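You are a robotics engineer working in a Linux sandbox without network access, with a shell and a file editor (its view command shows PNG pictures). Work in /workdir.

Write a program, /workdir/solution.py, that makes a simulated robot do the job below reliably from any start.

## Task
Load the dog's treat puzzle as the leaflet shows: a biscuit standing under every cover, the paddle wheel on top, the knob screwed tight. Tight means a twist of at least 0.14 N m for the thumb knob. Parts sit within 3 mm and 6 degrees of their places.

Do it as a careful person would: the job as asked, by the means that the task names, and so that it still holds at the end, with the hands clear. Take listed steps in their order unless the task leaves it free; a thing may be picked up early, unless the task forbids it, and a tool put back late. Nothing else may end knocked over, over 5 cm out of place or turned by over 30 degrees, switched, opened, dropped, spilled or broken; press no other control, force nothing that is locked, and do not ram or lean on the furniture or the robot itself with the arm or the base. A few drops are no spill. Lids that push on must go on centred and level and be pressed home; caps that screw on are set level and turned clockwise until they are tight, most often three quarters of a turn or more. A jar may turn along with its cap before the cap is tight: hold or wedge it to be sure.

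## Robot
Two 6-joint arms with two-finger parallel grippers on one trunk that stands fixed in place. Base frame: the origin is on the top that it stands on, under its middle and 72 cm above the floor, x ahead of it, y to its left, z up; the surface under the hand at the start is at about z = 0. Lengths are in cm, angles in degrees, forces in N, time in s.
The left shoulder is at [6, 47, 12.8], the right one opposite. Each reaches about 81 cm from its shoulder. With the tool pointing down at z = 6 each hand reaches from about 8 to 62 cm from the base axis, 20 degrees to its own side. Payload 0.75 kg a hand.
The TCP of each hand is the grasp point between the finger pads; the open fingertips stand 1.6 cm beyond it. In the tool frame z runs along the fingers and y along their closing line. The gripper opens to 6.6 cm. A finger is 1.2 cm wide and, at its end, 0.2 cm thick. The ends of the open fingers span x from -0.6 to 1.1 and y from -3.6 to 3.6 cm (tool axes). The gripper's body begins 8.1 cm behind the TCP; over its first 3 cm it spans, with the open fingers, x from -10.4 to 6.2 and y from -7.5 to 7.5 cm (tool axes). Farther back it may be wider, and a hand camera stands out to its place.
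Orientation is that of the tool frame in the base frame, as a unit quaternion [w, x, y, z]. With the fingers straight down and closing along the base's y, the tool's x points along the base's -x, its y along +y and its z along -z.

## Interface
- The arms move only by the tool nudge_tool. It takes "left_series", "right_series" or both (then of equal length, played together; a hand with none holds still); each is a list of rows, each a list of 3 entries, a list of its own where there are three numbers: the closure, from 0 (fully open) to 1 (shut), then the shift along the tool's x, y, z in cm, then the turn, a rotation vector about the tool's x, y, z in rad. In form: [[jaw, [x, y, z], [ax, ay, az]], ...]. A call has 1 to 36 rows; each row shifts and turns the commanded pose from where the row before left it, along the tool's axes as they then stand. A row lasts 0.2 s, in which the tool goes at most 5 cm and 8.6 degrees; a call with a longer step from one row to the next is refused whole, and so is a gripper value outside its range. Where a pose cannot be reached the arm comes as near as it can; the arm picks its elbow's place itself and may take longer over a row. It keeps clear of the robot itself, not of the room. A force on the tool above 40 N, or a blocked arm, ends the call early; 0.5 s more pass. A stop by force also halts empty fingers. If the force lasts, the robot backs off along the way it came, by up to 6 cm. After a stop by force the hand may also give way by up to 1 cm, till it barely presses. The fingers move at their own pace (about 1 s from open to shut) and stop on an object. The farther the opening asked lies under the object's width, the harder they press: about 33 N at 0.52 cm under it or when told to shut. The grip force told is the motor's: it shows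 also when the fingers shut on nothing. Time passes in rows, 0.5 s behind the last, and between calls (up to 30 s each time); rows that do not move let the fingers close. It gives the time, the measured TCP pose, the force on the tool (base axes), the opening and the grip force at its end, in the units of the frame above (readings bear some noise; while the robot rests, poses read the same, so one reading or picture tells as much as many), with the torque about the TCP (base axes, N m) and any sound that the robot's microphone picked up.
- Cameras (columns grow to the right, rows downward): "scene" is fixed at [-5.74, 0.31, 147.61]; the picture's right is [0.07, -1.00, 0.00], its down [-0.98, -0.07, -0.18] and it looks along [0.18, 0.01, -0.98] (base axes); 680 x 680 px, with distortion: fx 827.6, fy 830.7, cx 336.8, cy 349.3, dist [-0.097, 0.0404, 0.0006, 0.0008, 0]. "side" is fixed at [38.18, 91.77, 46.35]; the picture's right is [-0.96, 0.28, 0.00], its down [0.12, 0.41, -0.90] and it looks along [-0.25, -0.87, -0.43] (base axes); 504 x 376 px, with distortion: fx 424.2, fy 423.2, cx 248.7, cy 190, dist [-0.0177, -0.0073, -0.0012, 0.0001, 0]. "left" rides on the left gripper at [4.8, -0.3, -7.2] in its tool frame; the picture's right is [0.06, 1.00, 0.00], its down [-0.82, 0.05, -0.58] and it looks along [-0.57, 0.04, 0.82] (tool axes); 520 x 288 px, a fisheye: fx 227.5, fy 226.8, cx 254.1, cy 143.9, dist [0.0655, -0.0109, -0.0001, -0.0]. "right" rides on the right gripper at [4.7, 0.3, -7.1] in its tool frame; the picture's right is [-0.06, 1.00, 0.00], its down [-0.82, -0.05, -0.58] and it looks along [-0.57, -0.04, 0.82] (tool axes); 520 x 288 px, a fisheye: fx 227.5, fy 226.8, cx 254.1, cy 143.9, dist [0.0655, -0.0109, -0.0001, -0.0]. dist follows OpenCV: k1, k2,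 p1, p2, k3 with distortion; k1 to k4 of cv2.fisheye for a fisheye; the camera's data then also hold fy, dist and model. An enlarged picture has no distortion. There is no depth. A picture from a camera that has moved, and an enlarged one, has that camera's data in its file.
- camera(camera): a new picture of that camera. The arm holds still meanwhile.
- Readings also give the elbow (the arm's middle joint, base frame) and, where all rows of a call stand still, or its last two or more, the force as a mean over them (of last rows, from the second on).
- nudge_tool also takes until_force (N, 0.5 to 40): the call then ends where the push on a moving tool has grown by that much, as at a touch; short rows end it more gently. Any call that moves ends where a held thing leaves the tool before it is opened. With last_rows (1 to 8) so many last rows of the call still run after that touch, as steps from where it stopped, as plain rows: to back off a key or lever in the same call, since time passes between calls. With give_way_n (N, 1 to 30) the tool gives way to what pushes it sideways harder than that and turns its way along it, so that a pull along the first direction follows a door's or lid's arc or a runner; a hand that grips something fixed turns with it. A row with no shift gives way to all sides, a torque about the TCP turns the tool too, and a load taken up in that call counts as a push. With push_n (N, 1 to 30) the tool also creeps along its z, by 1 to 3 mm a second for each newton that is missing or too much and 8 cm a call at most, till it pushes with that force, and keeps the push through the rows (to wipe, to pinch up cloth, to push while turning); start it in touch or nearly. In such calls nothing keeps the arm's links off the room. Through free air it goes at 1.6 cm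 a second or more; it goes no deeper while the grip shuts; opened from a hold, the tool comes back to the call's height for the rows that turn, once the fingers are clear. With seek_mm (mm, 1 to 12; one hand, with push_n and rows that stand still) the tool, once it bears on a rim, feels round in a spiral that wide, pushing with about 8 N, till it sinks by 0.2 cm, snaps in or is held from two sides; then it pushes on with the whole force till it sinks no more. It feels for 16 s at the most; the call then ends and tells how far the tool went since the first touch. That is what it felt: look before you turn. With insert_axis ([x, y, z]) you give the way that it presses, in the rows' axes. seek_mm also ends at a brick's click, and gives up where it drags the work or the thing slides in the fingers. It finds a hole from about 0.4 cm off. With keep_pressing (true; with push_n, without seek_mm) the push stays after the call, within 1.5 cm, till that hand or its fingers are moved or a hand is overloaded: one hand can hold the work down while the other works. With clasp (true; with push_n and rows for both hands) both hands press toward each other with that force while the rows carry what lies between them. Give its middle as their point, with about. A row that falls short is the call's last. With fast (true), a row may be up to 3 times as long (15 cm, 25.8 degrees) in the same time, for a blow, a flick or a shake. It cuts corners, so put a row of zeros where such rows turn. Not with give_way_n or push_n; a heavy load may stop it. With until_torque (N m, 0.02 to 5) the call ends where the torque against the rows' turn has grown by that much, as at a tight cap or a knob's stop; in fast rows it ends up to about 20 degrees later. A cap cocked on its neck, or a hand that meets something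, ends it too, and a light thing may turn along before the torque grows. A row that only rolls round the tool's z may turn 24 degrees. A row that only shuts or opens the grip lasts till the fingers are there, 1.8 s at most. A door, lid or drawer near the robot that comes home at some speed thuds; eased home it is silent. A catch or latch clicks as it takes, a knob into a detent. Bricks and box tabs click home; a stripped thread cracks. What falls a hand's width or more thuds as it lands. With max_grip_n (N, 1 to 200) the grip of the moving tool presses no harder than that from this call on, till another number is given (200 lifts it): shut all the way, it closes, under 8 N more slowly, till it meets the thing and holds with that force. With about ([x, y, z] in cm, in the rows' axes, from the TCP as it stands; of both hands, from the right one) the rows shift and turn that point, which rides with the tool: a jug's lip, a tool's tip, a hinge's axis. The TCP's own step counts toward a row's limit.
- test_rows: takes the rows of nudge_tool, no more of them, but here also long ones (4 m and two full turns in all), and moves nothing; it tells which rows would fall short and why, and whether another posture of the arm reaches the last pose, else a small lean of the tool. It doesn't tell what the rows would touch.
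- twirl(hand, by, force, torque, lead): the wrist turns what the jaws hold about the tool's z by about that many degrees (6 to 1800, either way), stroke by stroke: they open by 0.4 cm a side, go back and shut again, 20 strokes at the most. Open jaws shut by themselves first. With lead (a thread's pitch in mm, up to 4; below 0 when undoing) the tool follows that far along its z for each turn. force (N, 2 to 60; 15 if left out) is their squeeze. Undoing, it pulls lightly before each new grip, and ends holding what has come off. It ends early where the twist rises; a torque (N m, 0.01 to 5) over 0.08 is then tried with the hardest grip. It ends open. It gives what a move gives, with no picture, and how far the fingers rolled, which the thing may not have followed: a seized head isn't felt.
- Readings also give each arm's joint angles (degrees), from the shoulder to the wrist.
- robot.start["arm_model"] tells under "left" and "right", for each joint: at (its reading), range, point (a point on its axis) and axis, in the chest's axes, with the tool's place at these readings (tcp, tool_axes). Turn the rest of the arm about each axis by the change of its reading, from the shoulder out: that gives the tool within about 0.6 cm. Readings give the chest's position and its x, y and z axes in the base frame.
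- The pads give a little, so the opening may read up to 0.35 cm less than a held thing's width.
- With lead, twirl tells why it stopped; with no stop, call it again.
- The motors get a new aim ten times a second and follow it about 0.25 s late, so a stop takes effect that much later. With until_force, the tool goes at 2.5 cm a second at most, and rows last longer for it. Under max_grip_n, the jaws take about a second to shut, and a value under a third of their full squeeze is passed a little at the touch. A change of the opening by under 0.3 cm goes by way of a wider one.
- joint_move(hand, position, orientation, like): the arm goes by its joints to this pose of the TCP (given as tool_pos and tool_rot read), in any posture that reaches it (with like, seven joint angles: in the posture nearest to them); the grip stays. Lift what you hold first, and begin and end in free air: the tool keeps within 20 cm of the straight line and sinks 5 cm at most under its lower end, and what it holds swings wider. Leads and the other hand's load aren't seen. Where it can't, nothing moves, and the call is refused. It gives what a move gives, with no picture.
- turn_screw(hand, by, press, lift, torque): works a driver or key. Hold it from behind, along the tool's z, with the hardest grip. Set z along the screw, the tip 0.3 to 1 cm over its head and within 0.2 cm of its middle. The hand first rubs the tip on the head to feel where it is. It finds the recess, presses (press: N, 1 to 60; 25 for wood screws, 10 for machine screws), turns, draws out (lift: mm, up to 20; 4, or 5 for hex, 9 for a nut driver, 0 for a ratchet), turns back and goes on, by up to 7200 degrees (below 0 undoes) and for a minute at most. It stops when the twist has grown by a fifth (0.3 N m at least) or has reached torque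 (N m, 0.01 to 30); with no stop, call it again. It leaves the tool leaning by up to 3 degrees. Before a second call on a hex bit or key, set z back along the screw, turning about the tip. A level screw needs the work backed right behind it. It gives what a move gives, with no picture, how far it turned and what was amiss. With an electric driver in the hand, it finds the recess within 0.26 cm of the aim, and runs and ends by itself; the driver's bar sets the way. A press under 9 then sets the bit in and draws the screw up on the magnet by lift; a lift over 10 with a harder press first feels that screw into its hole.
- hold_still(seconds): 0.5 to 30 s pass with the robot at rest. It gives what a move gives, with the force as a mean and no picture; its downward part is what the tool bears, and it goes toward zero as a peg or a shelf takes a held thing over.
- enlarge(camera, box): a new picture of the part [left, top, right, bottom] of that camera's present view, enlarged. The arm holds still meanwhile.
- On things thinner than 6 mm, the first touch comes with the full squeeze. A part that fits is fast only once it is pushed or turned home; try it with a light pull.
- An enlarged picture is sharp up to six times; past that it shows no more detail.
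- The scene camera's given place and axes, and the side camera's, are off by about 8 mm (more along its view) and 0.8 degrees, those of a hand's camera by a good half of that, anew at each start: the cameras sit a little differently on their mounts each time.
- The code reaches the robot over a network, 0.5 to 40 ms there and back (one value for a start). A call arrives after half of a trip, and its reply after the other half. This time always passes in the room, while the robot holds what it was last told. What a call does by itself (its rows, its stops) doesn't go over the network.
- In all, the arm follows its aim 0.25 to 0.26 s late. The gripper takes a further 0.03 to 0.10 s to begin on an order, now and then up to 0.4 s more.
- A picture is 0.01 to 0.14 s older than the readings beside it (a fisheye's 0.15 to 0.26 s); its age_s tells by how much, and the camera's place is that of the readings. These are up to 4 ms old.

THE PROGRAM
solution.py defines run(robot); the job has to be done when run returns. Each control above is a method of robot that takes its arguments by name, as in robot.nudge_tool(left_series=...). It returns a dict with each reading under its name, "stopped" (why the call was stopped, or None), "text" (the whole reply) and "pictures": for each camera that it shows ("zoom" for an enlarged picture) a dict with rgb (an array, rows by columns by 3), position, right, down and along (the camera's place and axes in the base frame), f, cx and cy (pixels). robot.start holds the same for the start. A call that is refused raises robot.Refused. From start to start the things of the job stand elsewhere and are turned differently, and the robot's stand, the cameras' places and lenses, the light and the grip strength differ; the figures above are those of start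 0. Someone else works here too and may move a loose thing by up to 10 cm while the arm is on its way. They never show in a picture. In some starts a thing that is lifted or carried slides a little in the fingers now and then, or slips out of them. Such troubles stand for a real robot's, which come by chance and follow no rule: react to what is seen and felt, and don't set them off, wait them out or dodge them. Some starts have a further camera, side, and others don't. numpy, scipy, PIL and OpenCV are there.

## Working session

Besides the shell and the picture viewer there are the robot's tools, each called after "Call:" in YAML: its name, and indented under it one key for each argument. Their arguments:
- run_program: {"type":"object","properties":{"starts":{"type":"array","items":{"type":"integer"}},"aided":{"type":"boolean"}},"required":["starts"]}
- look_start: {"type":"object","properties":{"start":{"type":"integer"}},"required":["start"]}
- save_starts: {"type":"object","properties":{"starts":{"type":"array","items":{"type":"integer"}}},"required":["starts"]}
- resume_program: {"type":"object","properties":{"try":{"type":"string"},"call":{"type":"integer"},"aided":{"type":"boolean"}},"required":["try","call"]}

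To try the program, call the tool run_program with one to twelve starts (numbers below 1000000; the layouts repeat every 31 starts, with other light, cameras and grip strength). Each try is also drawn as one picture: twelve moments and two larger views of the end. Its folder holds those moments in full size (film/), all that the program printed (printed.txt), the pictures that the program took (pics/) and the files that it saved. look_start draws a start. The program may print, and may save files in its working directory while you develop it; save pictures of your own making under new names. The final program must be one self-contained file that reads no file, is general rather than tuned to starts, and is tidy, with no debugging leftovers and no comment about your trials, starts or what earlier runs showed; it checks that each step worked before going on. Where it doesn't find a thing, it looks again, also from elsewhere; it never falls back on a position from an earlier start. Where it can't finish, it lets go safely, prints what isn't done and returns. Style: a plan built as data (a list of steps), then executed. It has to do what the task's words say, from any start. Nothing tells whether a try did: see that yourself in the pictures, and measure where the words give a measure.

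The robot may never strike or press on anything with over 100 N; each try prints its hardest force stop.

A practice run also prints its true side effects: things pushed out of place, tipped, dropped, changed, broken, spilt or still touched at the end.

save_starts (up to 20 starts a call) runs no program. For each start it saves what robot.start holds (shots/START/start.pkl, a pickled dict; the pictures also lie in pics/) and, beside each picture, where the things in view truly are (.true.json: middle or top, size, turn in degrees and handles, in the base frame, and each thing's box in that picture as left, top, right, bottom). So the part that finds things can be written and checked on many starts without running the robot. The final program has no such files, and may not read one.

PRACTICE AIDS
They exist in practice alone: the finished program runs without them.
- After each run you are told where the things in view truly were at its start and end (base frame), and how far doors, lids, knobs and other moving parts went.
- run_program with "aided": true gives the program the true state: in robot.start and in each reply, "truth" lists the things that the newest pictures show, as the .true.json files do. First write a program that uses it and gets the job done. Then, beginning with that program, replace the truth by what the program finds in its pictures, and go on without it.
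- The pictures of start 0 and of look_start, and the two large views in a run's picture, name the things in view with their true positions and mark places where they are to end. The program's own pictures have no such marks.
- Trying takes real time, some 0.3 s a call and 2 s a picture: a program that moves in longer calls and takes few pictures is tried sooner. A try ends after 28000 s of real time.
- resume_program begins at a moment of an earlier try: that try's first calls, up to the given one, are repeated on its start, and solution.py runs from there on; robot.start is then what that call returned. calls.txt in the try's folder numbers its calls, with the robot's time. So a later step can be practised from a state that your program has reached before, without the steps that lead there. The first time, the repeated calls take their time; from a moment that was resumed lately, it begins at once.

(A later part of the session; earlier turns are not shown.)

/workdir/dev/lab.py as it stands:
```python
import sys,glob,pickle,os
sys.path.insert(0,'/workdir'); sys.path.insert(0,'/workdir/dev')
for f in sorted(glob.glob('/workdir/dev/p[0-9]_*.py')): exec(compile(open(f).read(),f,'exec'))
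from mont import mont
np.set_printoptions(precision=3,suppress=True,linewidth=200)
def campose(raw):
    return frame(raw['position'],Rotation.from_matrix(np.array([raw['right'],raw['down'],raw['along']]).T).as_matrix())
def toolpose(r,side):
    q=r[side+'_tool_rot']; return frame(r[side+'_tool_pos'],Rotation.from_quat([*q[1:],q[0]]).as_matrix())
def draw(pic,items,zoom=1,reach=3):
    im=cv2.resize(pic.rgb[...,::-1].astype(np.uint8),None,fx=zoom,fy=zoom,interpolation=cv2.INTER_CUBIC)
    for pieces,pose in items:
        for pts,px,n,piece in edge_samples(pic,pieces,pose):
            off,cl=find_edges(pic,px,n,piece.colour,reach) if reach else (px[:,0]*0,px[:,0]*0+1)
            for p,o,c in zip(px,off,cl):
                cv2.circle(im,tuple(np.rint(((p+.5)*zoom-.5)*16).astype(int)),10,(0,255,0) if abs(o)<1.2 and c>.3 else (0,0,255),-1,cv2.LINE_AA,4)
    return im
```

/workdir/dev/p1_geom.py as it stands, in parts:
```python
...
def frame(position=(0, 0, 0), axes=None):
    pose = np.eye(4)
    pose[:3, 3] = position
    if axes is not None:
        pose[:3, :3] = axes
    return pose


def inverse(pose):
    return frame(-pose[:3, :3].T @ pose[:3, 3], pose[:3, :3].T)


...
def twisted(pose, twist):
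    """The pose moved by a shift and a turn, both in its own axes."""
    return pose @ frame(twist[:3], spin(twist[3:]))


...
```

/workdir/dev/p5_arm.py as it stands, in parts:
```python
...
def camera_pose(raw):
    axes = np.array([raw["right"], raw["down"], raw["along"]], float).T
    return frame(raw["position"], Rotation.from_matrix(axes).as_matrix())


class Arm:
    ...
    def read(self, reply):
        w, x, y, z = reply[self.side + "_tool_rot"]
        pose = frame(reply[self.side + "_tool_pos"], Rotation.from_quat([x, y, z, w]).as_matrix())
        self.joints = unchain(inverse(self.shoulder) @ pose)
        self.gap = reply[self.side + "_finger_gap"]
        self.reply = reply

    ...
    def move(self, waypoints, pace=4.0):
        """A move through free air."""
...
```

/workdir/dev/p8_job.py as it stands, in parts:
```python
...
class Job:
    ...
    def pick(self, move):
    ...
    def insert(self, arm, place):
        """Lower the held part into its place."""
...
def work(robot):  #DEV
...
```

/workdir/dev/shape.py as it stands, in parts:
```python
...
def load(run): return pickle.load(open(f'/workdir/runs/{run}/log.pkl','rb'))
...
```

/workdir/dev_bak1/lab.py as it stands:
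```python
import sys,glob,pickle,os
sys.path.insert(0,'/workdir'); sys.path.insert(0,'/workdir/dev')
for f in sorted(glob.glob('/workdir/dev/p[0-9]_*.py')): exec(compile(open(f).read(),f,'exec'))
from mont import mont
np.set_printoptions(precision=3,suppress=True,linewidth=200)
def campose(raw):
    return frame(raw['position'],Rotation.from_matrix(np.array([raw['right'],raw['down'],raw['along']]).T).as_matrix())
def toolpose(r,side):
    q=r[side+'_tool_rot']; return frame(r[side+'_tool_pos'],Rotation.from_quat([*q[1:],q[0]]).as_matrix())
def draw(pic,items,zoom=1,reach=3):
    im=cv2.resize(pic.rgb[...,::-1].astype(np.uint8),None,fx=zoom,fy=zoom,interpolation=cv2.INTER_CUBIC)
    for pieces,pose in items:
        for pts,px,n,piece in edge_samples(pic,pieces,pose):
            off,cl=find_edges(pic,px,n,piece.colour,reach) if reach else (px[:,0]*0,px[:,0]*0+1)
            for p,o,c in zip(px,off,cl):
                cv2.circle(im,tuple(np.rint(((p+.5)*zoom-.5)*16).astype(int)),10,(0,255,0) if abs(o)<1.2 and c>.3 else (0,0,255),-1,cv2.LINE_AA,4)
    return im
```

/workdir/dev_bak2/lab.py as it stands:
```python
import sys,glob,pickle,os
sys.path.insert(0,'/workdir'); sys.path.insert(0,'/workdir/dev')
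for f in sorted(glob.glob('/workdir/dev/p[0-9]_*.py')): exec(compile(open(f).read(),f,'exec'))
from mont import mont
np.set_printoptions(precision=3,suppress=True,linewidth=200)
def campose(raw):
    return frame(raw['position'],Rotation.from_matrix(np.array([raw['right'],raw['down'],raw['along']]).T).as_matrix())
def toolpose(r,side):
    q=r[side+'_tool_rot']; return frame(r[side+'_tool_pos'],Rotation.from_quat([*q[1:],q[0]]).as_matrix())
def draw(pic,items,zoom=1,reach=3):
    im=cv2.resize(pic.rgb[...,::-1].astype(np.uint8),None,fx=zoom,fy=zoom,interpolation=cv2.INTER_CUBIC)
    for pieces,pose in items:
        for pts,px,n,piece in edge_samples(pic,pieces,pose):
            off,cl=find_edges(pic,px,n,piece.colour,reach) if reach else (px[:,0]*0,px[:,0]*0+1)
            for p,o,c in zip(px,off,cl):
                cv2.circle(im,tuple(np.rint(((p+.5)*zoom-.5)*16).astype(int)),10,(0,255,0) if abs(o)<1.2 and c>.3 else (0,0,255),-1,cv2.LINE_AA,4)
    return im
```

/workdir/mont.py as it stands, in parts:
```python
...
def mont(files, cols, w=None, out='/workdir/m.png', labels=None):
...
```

View /workdir/runs/024_start21/film.png

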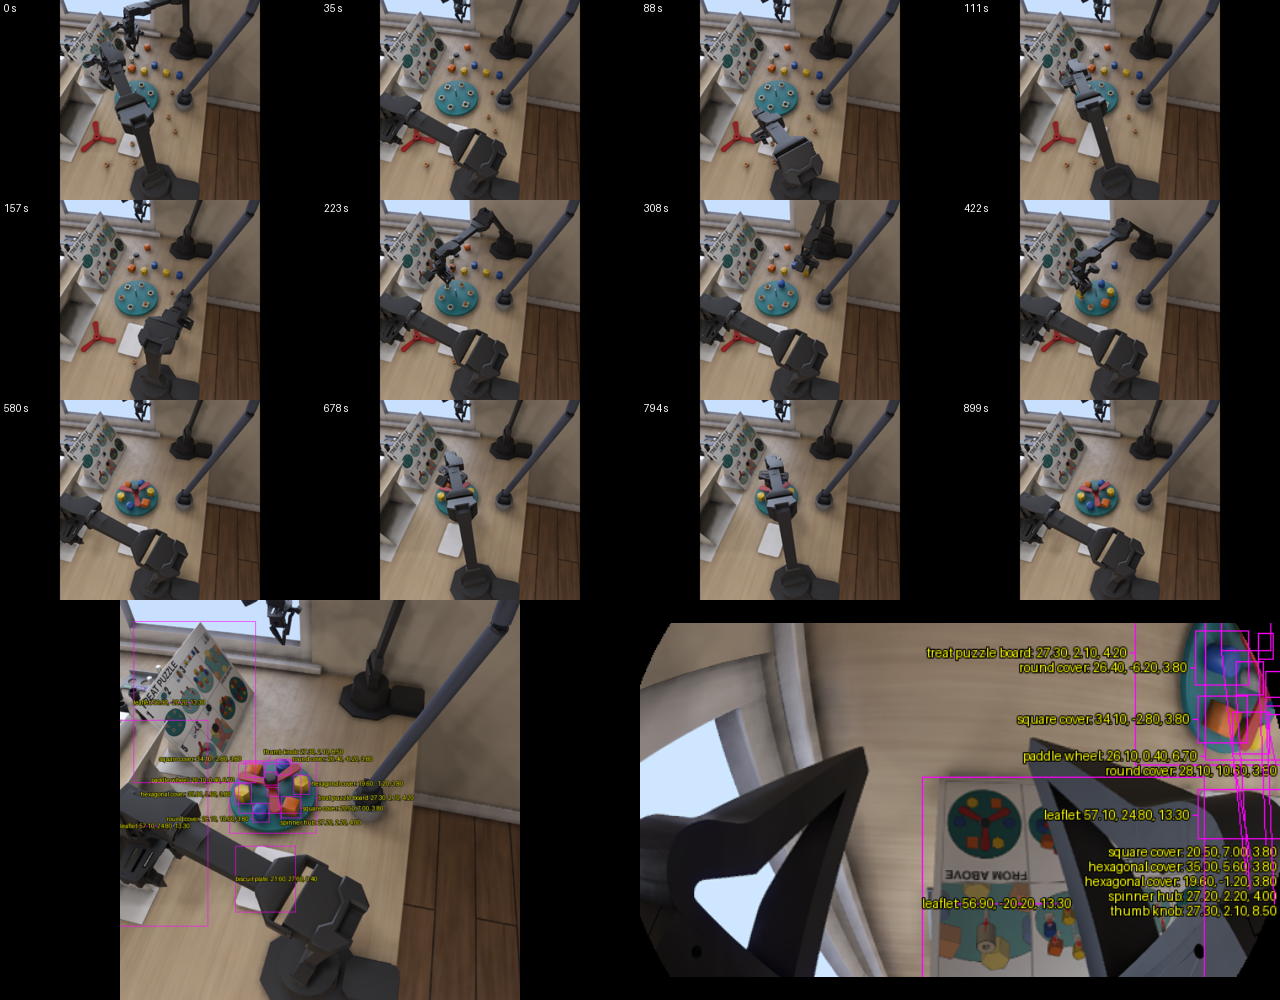

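View /workdir/runs/024_start24/film.png

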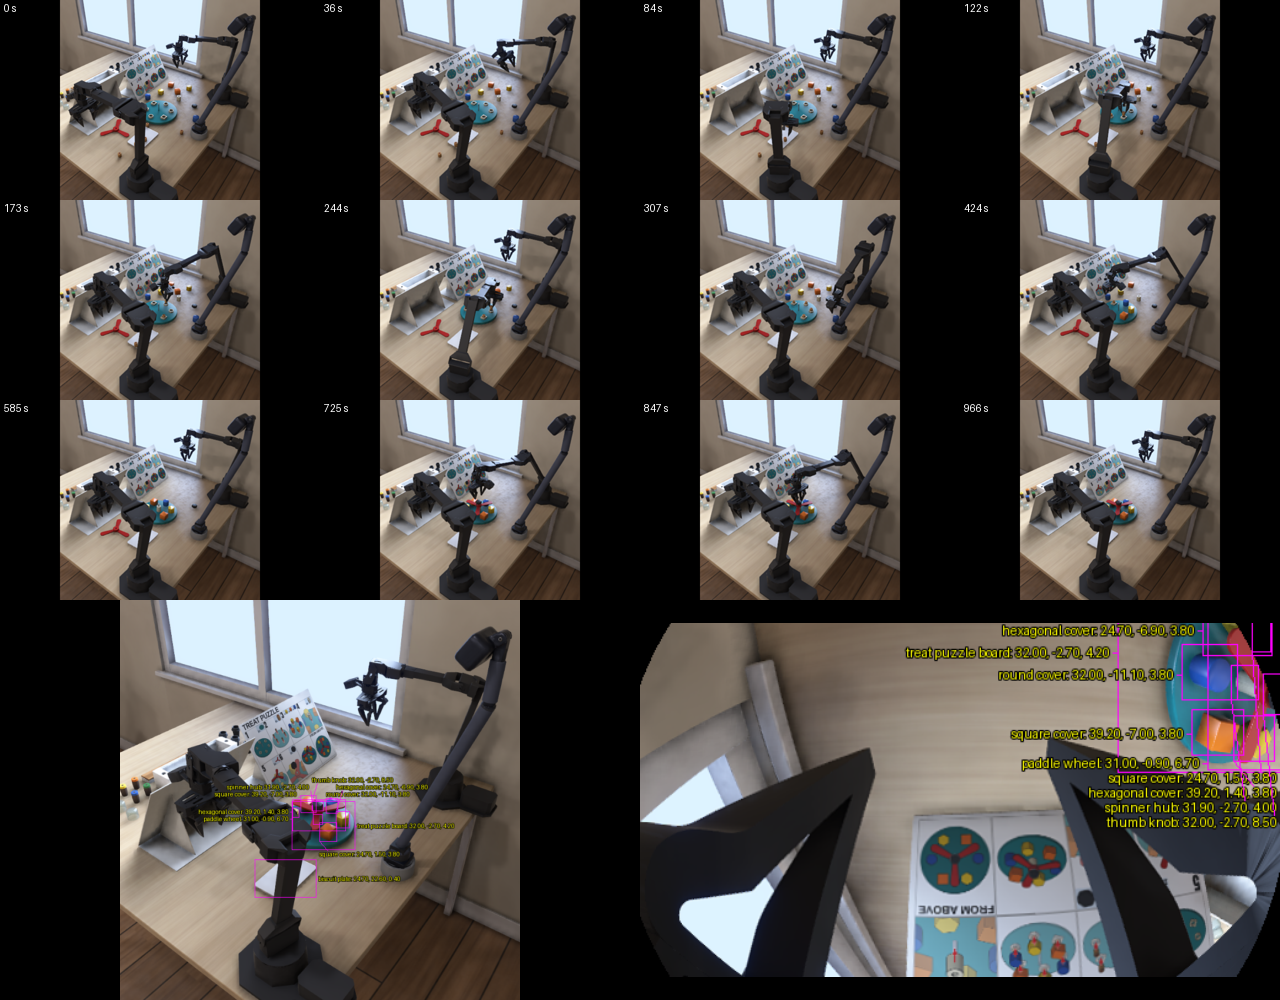

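```bash
cd /workdir; ls runs/024_start21/pics | sed -n 9,30p | tr '\n' ' '; echo; ls runs/024_start21/pics | tail -8 | tr '\n' ' '; echo; for s in 21 22 24; do ls runs/024_start$s/pics/*.png | wc -l; done; cat runs/024_start21/pics/$(ls runs/024_start21/pics | grep json | tail -1) | head -c 600; echo; cat mont.py
```

```text
003_zoom.json 003_zoom.png 007_zoom.json 007_zoom.png 010_left.json 010_left.png 014_left.json 014_left.png 017_left.json 017_left.png 021_left.json 021_left.png 024_left.json 024_left.png 028_left.json 028_left.png 031_left.json 031_left.png 035_left.json 035_left.png 038_left.json 038_left.png 
786_right.json 786_right.png 789_right.json 789_right.png 792_right.json 792_right.png 795_right.json 795_right.png 
146
182
144
{"position": [29.51, -31.85, 28.97], "right": [-0.46, 0.7808, -0.4228], "down": [0.7404, 0.6001, 0.3027], "along": [0.4901, -0.1738, -0.8542], "f": 227.5, "cx": 254.1, "cy": 143.9, "fy": 226.8, "dist": [0.0655, -0.0109, -0.0001, -0.0], "model": "fisheye", "age_s": 0.184}
import sys, cv2, numpy as np
def mont(files, cols, w=None, out='/workdir/m.png', labels=None):
    ims=[cv2.imread(f) if isinstance(f,str) else f for f in files]
    if w: ims=[cv2.resize(i,(w,int(i.shape[0]*w/i.shape[1])),interpolation=cv2.INTER_AREA if w<i.shape[1] else cv2.INTER_CUBIC) for i in ims]
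    H=max(i.shape[0] for i in ims); W=max(i.shape[1] for i in ims)
    rows=(len(ims)+cols-1)//cols
    M=np.zeros((rows*H,cols*W,3),np.uint8)
    for k,i in enumerate(ims):
        r,c=divmod(k,cols); M[r*H:r*H+i.shape[0],c*W:c*W+i.shape[1]]=i
        lab=labels[k] if labels else (files[k].split('/')[-1][:-4] if isinstance(files[k],str) else str(k))
        cv2.putText(M,str(lab),(c*W+3,r*H+14),0,0.5,(0,255,255),1)
    cv2.imwrite(out,M)
if __name__=='__main__':
    mont(sys.argv[4:],int(sys.argv[2]),int(sys.argv[3]) or None,sys.argv[1])
```

```bash
cd /workdir; export OMP_NUM_THREADS=1; cat > dev/wide.py <<'E'
"""wide.py RUN x y first last: the wide hand pictures taken close over the board, cropped round it"""
import sys, json, glob, numpy as np, cv2
sys.path.insert(0,'/workdir')
from mont import mont
run,x,y,a,b=sys.argv[1],float(sys.argv[2]),float(sys.argv[3]),int(sys.argv[4]),int(sys.argv[5])
out=[]
for f in sorted(glob.glob(f'/workdir/runs/{run}/pics/*.json')):
    n=f.split('/')[-1][:-5]
    if not('left' in n or 'right' in n): continue
    p=json.load(open(f))['position']
    if np.hypot(p[0]-x,p[1]-y)<19 and p[2]<21 and a<=int(n.split('_')[0])<=b: out.append(f[:-5]+'.png')
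print([o.split('/')[-1][:-4] for o in out])
mont(out[:12],3,440,sys.argv[6] if len(sys.argv)>6 else '/workdir/m.png')
E
python dev/wide.py 024_start21 27.2 2.1 270 470 /workdir/m0.png; python dev/wide.py 024_start22 27.8 3.8 290 620 /workdir/m1.png; python mont.py m.png 3 440 $(ls runs/024_start24/pics/*.png | tail -18 | sed -n '1p;3p;4p;7p;8p;9p')
```

```text
['277_right', '292_right', '305_right', '321_right', '332_right', '351_right', '364_right', '380_right', '393_right', '409_right', '420_right', '436_right', '450_right', '467_left']
['303_right', '385_right', '400_right', '418_right', '432_right', '447_right', '462_right', '480_right', '494_right', '510_right', '525_right', '543_right', '559_right', '576_right', '590_right', '608_right']
```

View /workdir/m0.png

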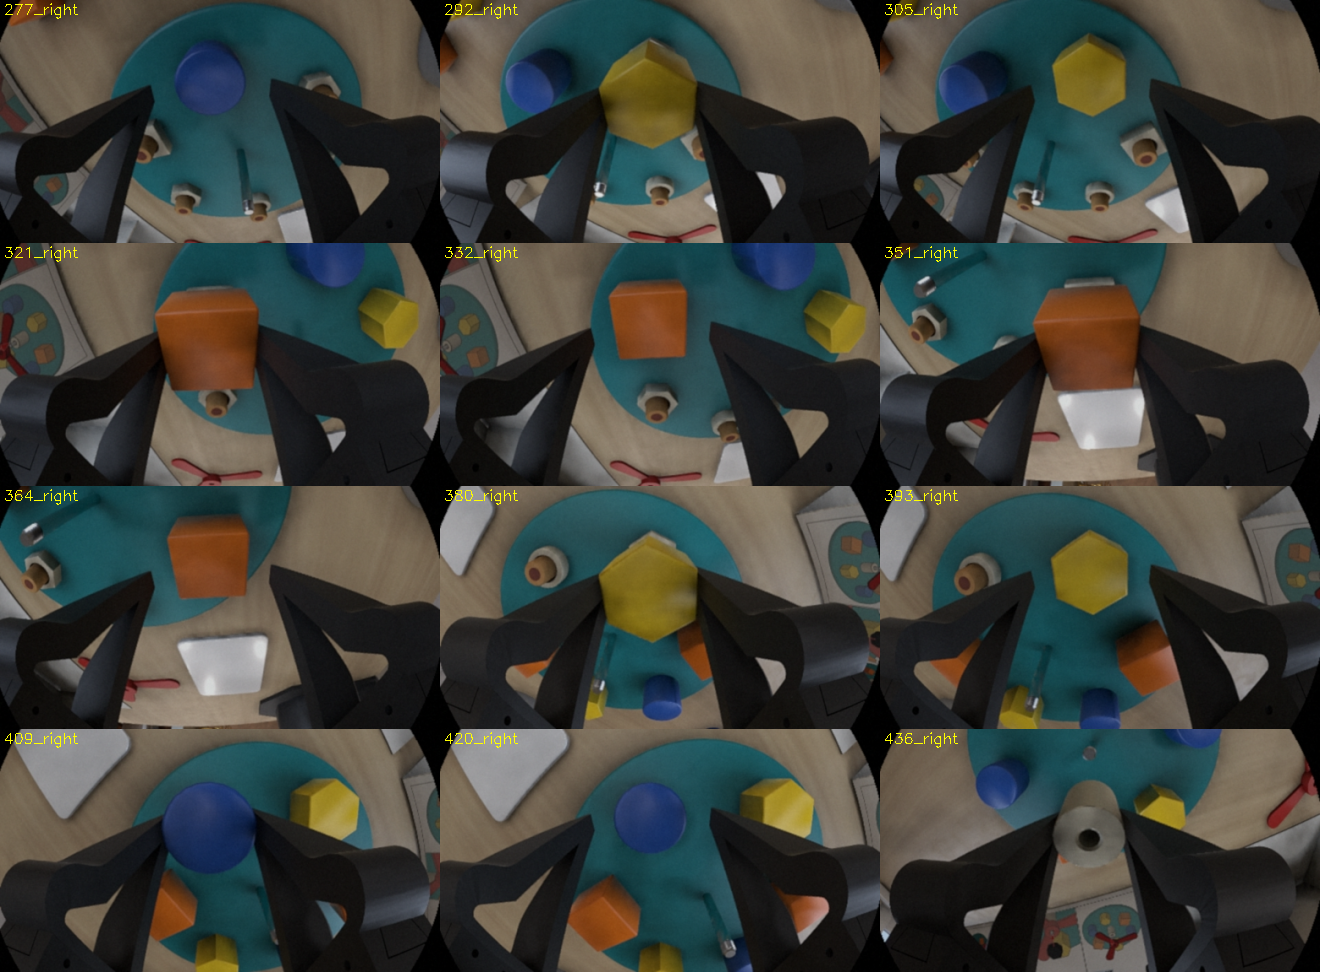

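View /workdir/m1.png

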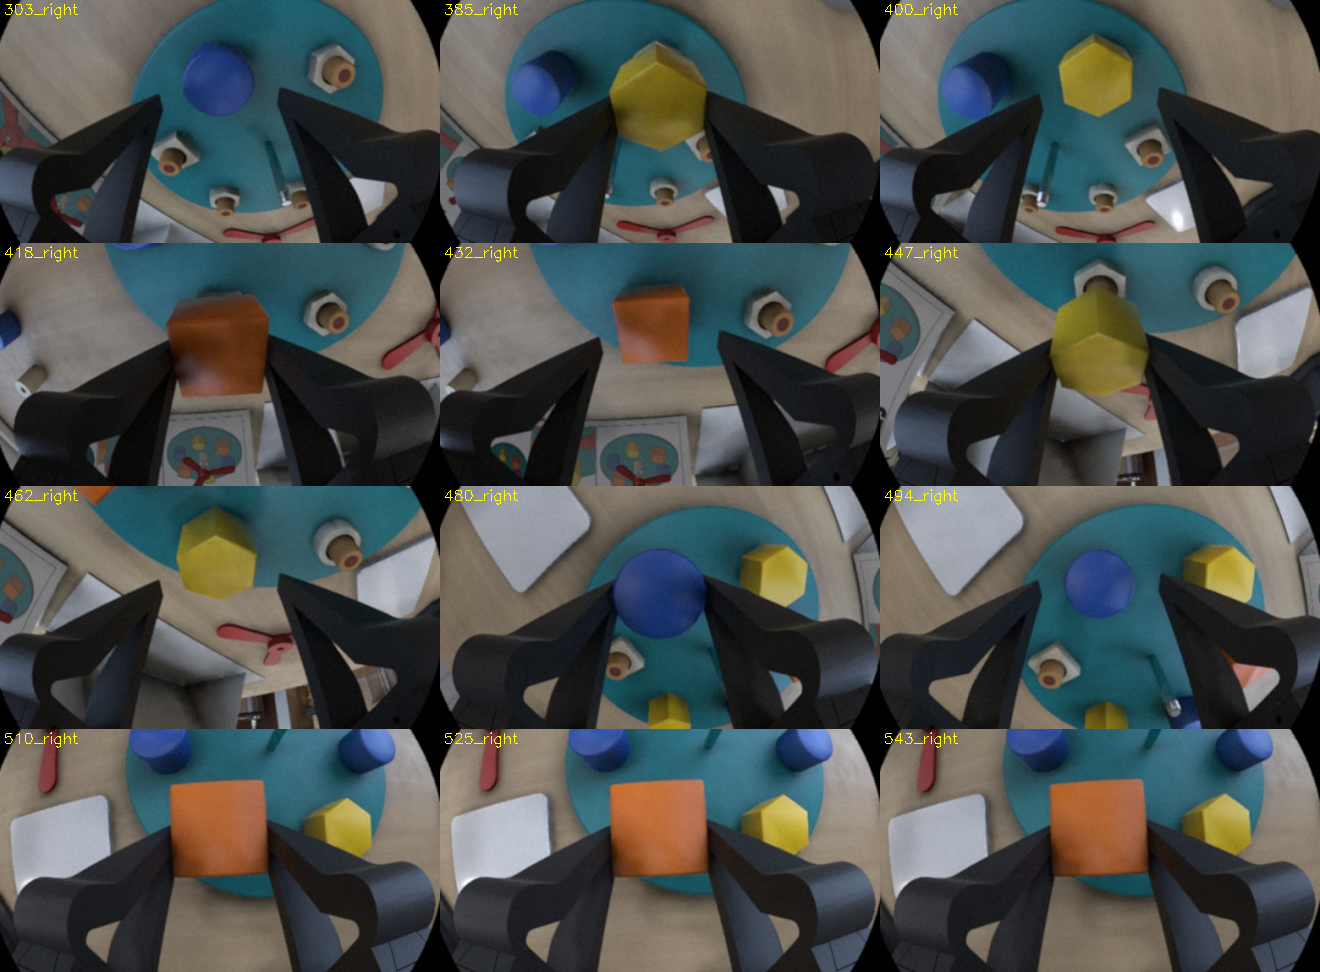

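View /workdir/m.png

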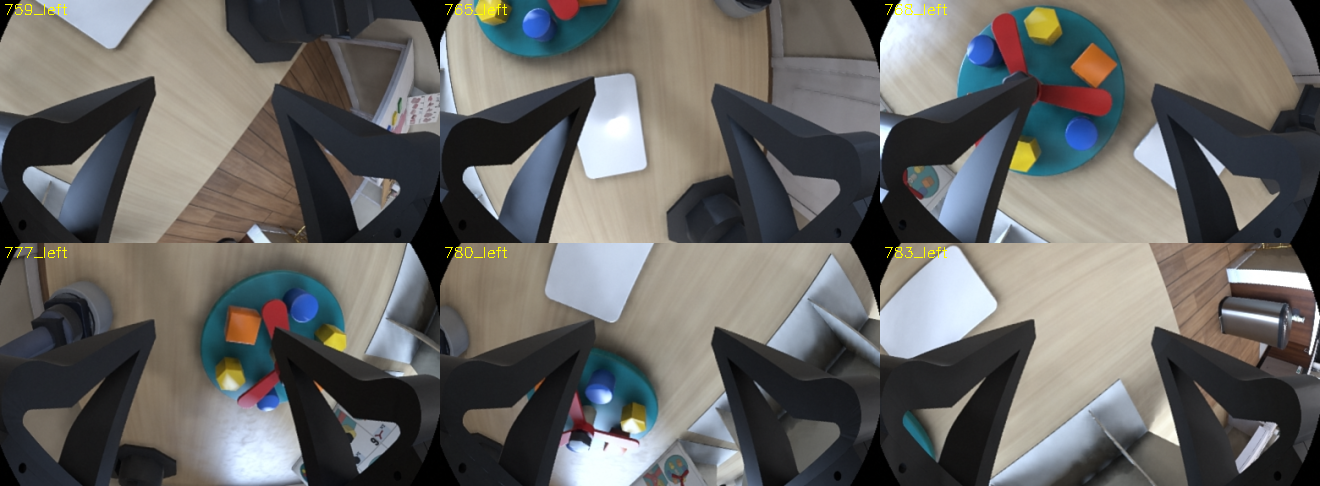

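```bash
cd /workdir; export OMP_NUM_THREADS=1; cat > dev/setb.py <<'E'
"""setb.py RUN...: the close picture before each mid-job survey, and the one before it"""
import sys, glob, cv2
sys.path.insert(0,'/workdir')
from mont import mont
out=[];lab=[]
for run in sys.argv[1:]:
    F=sorted(glob.glob(f'/workdir/runs/{run}/pics/*.png'),key=lambda f:int(f.split('/')[-1].split('_')[0]))
    z=['zoom' in f for f in F]
    hits=[i for i in range(12,len(F)-19) if z[i] and not any(z[i+1:i+17])]
    hits=[i for i in hits if i>20]
    print(run,[F[i].split('/')[-1] for i in hits],len(F))
    for i in hits:
        out.append(F[i]); lab.append(run[-2:]+' '+F[i].split('/')[-1][:-4])
mont(out,4,320,labels=lab)
E
python dev/setb.py 024_start22 024_start26 024_start28
```

```text
024_start22 ['308_zoom.png', '964_zoom.png'] 182
024_start26 ['167_zoom.png', '235_zoom.png', '837_zoom.png'] 182
024_start28 ['259_zoom.png', '811_zoom.png'] 163
```

View /workdir/m.png

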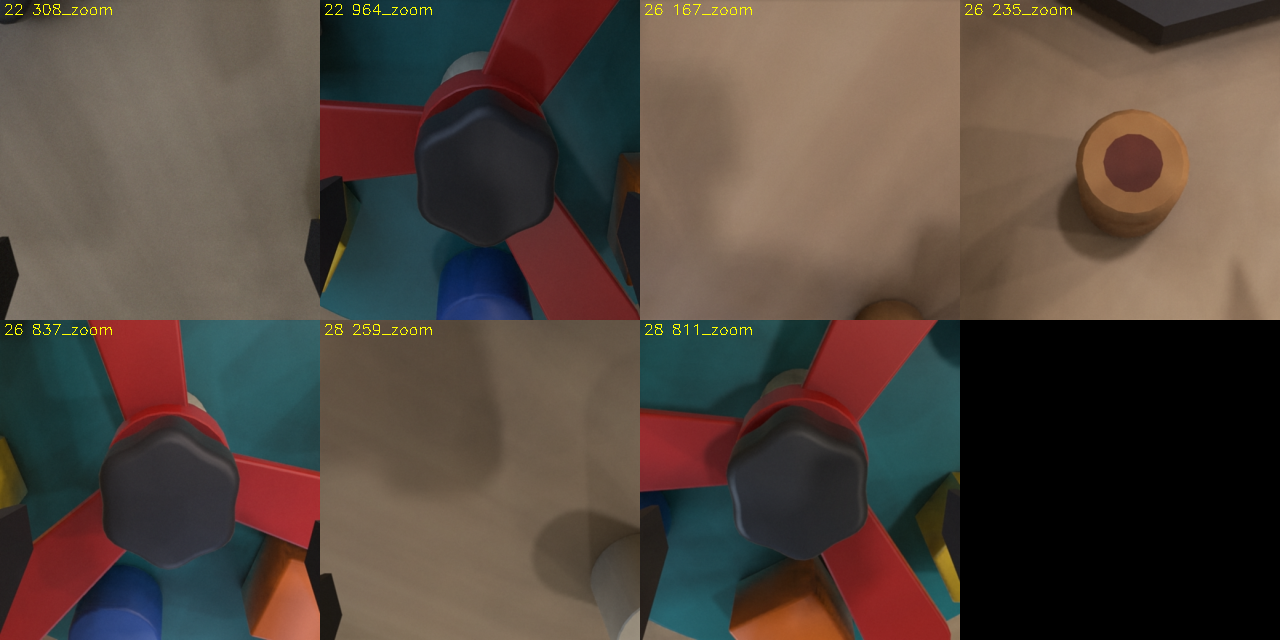

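Call:
save_starts:
  starts: [26,22]

```text
shots/26: start.pkl, pics/000_scene.true.json, pics/000_right.true.json, pics/000_left.true.json, pics/000_side.true.json
shots/22: start.pkl, pics/000_scene.true.json, pics/000_right.true.json, pics/000_left.true.json, pics/000_side.true.json
```

```bash
cd /workdir/dev; cat shape.py | head -60; cat ../runs/024_start26/pics/235_zoom.json; echo; sed -n 160,172p ../runs/024_start26/calls.txt
```

```text
from lab import *
def sdist(poly,pts):
    a=poly; b=np.roll(poly,-1,0); d=b-a; L=(d*d).sum(1)+1e-12
    t=np.clip(((pts[:,None]-a)*d).sum(2)/L,0,1); v=pts[:,None]-(a+t[...,None]*d); D=np.linalg.norm(v,axis=2); k=D.argmin(1); r=np.arange(len(pts))
    return D[r,k]*np.sign(v[r,k,0]*d[k,1]-v[r,k,1]*d[k,0])
def shape_fit(make,params,free,obs,rounds=3,reach=(6,4,3),psig=None):
    """make(params,ctx)->pieces ; obs: list of dict(pic,pose,guess,sigma,ctx)"""
    params=dict(params); p0=dict(params)
    for rnd in range(rounds):
        data=[]
        for o in obs:
            pcs=make(params,o.get('ctx')); 
            d=[]
            for pts,px,n,pc in edge_samples(o['pic'],pcs,o['pose']):
                off,cl=find_edges(o['pic'],px,n,pc.colour,reach[min(rnd,len(reach)-1)])
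                k=cl>.5
                if k.any():
                    r=o['pic'].rays((px+off[:,None]*n)[k]); d.append(([i for i,q in enumerate(pcs) if q is pc][0],r[:,:2]/r[:,2:],r[:,2]**1.5*o['pic'].focal[0] if o['pic'].fisheye is not None else np.full(k.sum(),o['pic'].focal[0])))
            data.append(d)
        def res(o,d,pr,pose):
            pcs=make(pr,o.get('ctx')); out=[]
            for i,pts,f in d:
                c=outline(apply(pose,pcs[i].corners)); out.append(sdist(c[:,:2]/np.maximum(c[:,2:],.3),pts)*f)
            return np.concatenate(out) if out else np.zeros(0)
        for it in range(4):
            nf=len(free); H=np.diag([1/(psig or .3)**2]*nf); g=np.array([(p0[k]-params[k])/(psig or .3)**2 for k in free]); back=[]; allr=[]
            for o,d in zip(obs,data):
                r=res(o,d,params,o['pose']); w=1/(1+(r/(1.0 if rnd else 2.5))**2)**2/.7**2; allr.append(r)
                A=np.array([(res(o,d,{**params,k:params[k]+1e-3},o['pose'])-r)/1e-3 for k in free]).T
                B=np.array([(res(o,d,params,twisted(o['pose'],1e-4*e))-r)/1e-4 for e in np.eye(6)]).T
                if o.get('world') is not None:
                    P,gp=o['world'](o['pose'])
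                else: P=np.diag(o['sigma']**-2.); gp=P@twist_to(o['pose'],o['guess'])
                BB=np.linalg.inv(B.T@(B*w[:,None])+P); AB=A.T@(B*w[:,None]); gb=gp-B.T@(w*r)
                H+=A.T@(A*w[:,None])-AB@BB@AB.T; g+=-A.T@(w*r)-AB@BB@gb; back.append((BB,AB,gb))
            dp=np.linalg.solve(H,g)
            for k,v in zip(free,dp): params[k]+=v
            for o,(BB,AB,gb) in zip(obs,back): o['pose']=twisted(o['pose'],BB@(gb-AB.T@dp))
        r=np.concatenate(allr); sd=np.sqrt(np.diag(np.linalg.inv(H)))
        print('round',rnd,'n',len(r),'mad %.2f'%np.median(np.abs(r)),' '.join('%s=%.3f(%.3f)'%(k,params[k],s) for k,s in zip(free,sd)))
    return params
def load(run): return pickle.load(open(f'/workdir/runs/{run}/log.pkl','rb'))
def pic_of(e):
    raw=dict(e['raw']); raw['rgb']=cv2.imdecode(raw['rgb'],1); p=Picture(raw,e['wood']); p.camera=e['camera']; p.joints=e['pjoints']
    for c in both_fingers(FINGER,e['gap'])+both_fingers(FINGER_ROOT,e['gap']): p.paint(p.blocked,apply(inverse(e['mount']),c),.08)
    return p
KINDS={k.name:k for k in KIT}; KINDS['dog biscuit']=BISCUIT
def crop(p,pieces,pose,mid,w=30,out=200,reach=2):
    c=inverse(p.camera)@pose; u=p.pixels(apply(c,mid)); z=int(np.ceil(out/2/w)); im=draw(p,[(pieces,c)],z,reach)
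    return cv2.resize(cv2.getRectSubPix(im,(2*w*z,2*w*z),tuple(map(float,(u+.5)*z))),(out,out),interpolation=cv2.INTER_AREA)
{"position": [12.38, 31.15, 13.93], "right": [0.9129, 0.4008, 0.0773], "down": [0.4059, -0.9115, -0.0676], "along": [0.0433, 0.0931, -0.9947], "f": 1074.1, "cx": 270.5, "cy": 446.7, "age_s": 0.189}
160 193.8 s nudge_tool
161 194.9 s hold_still
162 194.9 s camera
163 197.4 s nudge_tool
164 198.4 s hold_still
165 198.5 s camera
166 200.2 s nudge_tool
167 201.2 s hold_still
168 201.3 s camera
169 203.0 s nudge_tool
170 204.0 s hold_still
171 204.1 s camera
172 205.8 s nudge_tool
```

```bash
cd /workdir/dev; export OMP_NUM_THREADS=1 OPENBLAS_NUM_THREADS=1; head -20 lab.py; cat > replay.py <<'E'
"""replay.py RUN START LASTPIC: feeds a run's saved pictures to the dev code with an ideal arm; the log goes to runs/RUN_replay"""
import sys, glob, json, pickle, os, numpy as np, cv2
src=''.join(open(f).read() for f in sorted(glob.glob('/workdir/dev/p[0-9]_*.py')))
S={'__name__':'devsol'}; import types; M=types.ModuleType('devsol'); sys.modules['devsol']=M; exec(compile(src,'devsol','exec'),M.__dict__)
from devsol import *
run,start,last=sys.argv[1],sys.argv[2],int(sys.argv[3])
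class End(BaseException): pass
class Bot:
    class Refused(Exception): pass
    def __init__(s):
        s.start=pickle.load(open(f'/workdir/shots/{start}/start.pkl','rb')); s.r={k:v for k,v in s.start.items() if k.startswith(('left_','right_'))}
        s.F=[f for f in sorted(glob.glob(f'/workdir/runs/{run}/pics/*.png'),key=lambda f:int(f.split('/')[-1].split('_')[0])) if not f.split('/')[-1].startswith('000')]
        s.job=None; s.side='left'; s.cmd={}
    def reply(s,**k): return dict(s.r,t=0,stopped=None,text='',**k)
    def put(s,side,P):
        x,y,z,w=Rotation.from_matrix(P[:3,:3]).as_quat(); s.r[side+'_tool_pos']=P[:3,3].tolist(); s.r[side+'_tool_rot']=[w,x,y,z]
    def get(s,side):
        w,x,y,z=s.r[side+'_tool_rot']; return frame(s.r[side+'_tool_pos'],Rotation.from_quat([x,y,z,w]).as_matrix())
    def test_rows(s,**k): return dict(text='')
    def nudge_tool(s,**k):
        side=s.side='left' if 'left_series' in k else 'right'; P=s.cmd.get(side,s.get(side))
        for jaw,a,b in k[side+'_series']: P=twisted(P,np.r_[a,b])
        s.cmd[side]=P; s.put(side,P); s.r[side+'_finger_gap']=max(6.6*(1-jaw),s.width if jaw>.95 else 0)
        return s.reply()
    def raw(s):
        f=s.F[0]; raw=json.load(open(f[:-4]+'.json')); raw['rgb']=cv2.imread(f)[...,::-1].copy(); return raw
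    def hold_still(s,**k):
        arm=s.job.arms[s.side=='right']; s.put(s.side,camera_pose(s.raw())@inverse(arm.given_mount)); return s.reply()
    def pic(s,zoom):
        n=s.F[0].split('/')[-1]
        if int(n.split('_')[0])>last or ('zoom' in n)!=zoom: print('end at',n); raise End
        raw=s.raw(); s.F.pop(0); RECORD.append(dict(tag='note',picture=n)); return s.reply(pictures={'p':raw})
    def camera(s,**k): return s.pic(False)
    def enlarge(s,**k): return s.pic(True)
bot=Bot(); init=Job.__init__; pick=Job.pick
def i2(self,robot): init(self,robot); robot.job=self
def p2(self,move): bot.width=move.thing.kind.width; pick(self,move)
Job.__init__=i2; Job.pick=p2; LOG.fits=True
try: work(bot)
except End: pass
os.makedirs(f'/workdir/runs/{run}_replay',exist_ok=True); pickle.dump(RECORD,open(f'/workdir/runs/{run}_replay/log.pkl','wb'))
E
time timeout 560 python replay.py 024_start26 26 300; python tl.py 024_start26_replay 0 9999 1 | grep -v "settle\|look\|   fit" | grep -n "found bisc\|CHOOSE\|TROUBLE\|calib\|zoom" | cut -c1-150 | tail -40
```

```text
import sys,glob,pickle,os
sys.path.insert(0,'/workdir'); sys.path.insert(0,'/workdir/dev')
for f in sorted(glob.glob('/workdir/dev/p[0-9]_*.py')): exec(compile(open(f).read(),f,'exec'))
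from mont import mont
np.set_printoptions(precision=3,suppress=True,linewidth=200)
def campose(raw):
    return frame(raw['position'],Rotation.from_matrix(np.array([raw['right'],raw['down'],raw['along']]).T).as_matrix())
def toolpose(r,side):
    q=r[side+'_tool_rot']; return frame(r[side+'_tool_pos'],Rotation.from_quat([*q[1:],q[0]]).as_matrix())
def draw(pic,items,zoom=1,reach=3):
    im=cv2.resize(pic.rgb[...,::-1].astype(np.uint8),None,fx=zoom,fy=zoom,interpolation=cv2.INTER_CUBIC)
    for pieces,pose in items:
        for pts,px,n,piece in edge_samples(pic,pieces,pose):
            off,cl=find_edges(pic,px,n,piece.colour,reach) if reach else (px[:,0]*0,px[:,0]*0+1)
            for p,o,c in zip(px,off,cl):
                cv2.circle(im,tuple(np.rint(((p+.5)*zoom-.5)*16).astype(int)),10,(0,255,0) if abs(o)<1.2 and c>.3 else (0,0,255),-1,cv2.LINE_AA,4)
    return im
Setback at 'stand a biscuit in every well': the biscuit is no longer where it was
Setback at 'stand a biscuit in every well': the biscuit is no longer where it was
end at 302_zoom.png
1:1 note picture=003_zoom.png
2:10 note picture=007_zoom.png
21:110 calibrated [22.66  2.64] 95.9 misfit max 0.7 n 12
31:144   found biscuit [27.85 44.55 -0.05] share 1.00
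32:145   found biscuit [41.    5.37 -0.1 ] share 0.94
33:146   found biscuit [14.75 24.47 -0.12] share 0.93
34:147   found biscuit [27.18 33.39  0.48] share 0.93
35:148   found biscuit [45.3   2.62 -0.03] share 0.92
36:149   found biscuit [11.28 33.68 -0.04] share 0.91
37:150 CHOOSE biscuit left cost 0.0 tilt 0 at [27.2 33.4  0.5] lean 0 -> [15.9 -2.3] relay False
38:152 note picture=079_zoom.png
39:162 note picture=092_zoom.png
41:173 note picture=098_zoom.png
43:179 note picture=103_zoom.png
46:186 CHOOSE biscuit left cost 0.0 tilt 0 at [14.7 24.5 -0.1] lean 0 -> [29.5  7.6] relay False
47:188 note picture=109_zoom.png
48:201 note picture=120_zoom.png
50:212 note picture=126_zoom.png
52:218 note picture=130_zoom.png
55:225 CHOOSE biscuit left cost 0.0 tilt 0 at [27.8 44.6 -0. ] lean 0 -> [30.4 -0.7] relay False
56:227 note picture=137_zoom.png
57:238 note picture=149_zoom.png
59:249 note picture=157_zoom.png
61:255 note picture=161_zoom.png
64:262 CHOOSE biscuit left cost 0.0 tilt -8 at [41.   5.4 -0.1] lean 0 -> [23.6 -5.7] relay False
65:264 note picture=167_zoom.png
66:267 TROUBLE the biscuit is no longer where it was
97:359   found biscuit [11.64 32.7   1.04] share 0.96
98:360   found biscuit [45.3   2.61 -0.03] share 0.95
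99:361   found biscuit [47.52  5.41 -0.07] share 0.92
100:362 CHOOSE biscuit left cost 3.1 tilt -50 at [11.6 32.7  1. ] lean 90 -> [21.8 11. ] relay False
101:364 note picture=235_zoom.png
102:367 TROUBLE the biscuit is no longer where it was
133:460   found biscuit [11.36 33.66  0.11] share 0.93
134:461   found biscuit [45.31  2.59 -0.04] share 0.90
135:462   found biscuit [47.56  5.35 -0.12] share 0.87
136:463 CHOOSE biscuit left cost 0.1 tilt 8 at [11.4 33.7  0.1] lean 0 -> [15.   6.1] relay False
real	1m5.840s
user	1m4.367s
sys	0m1.308s
```

```bash
cd /workdir; md5sum solution.py dev/final_v1.txt
```

```text
ad697f0581ae88ee9e78708a7e2f6fcd  solution.py
ad697f0581ae88ee9e78708a7e2f6fcd  dev/final_v1.txt
```

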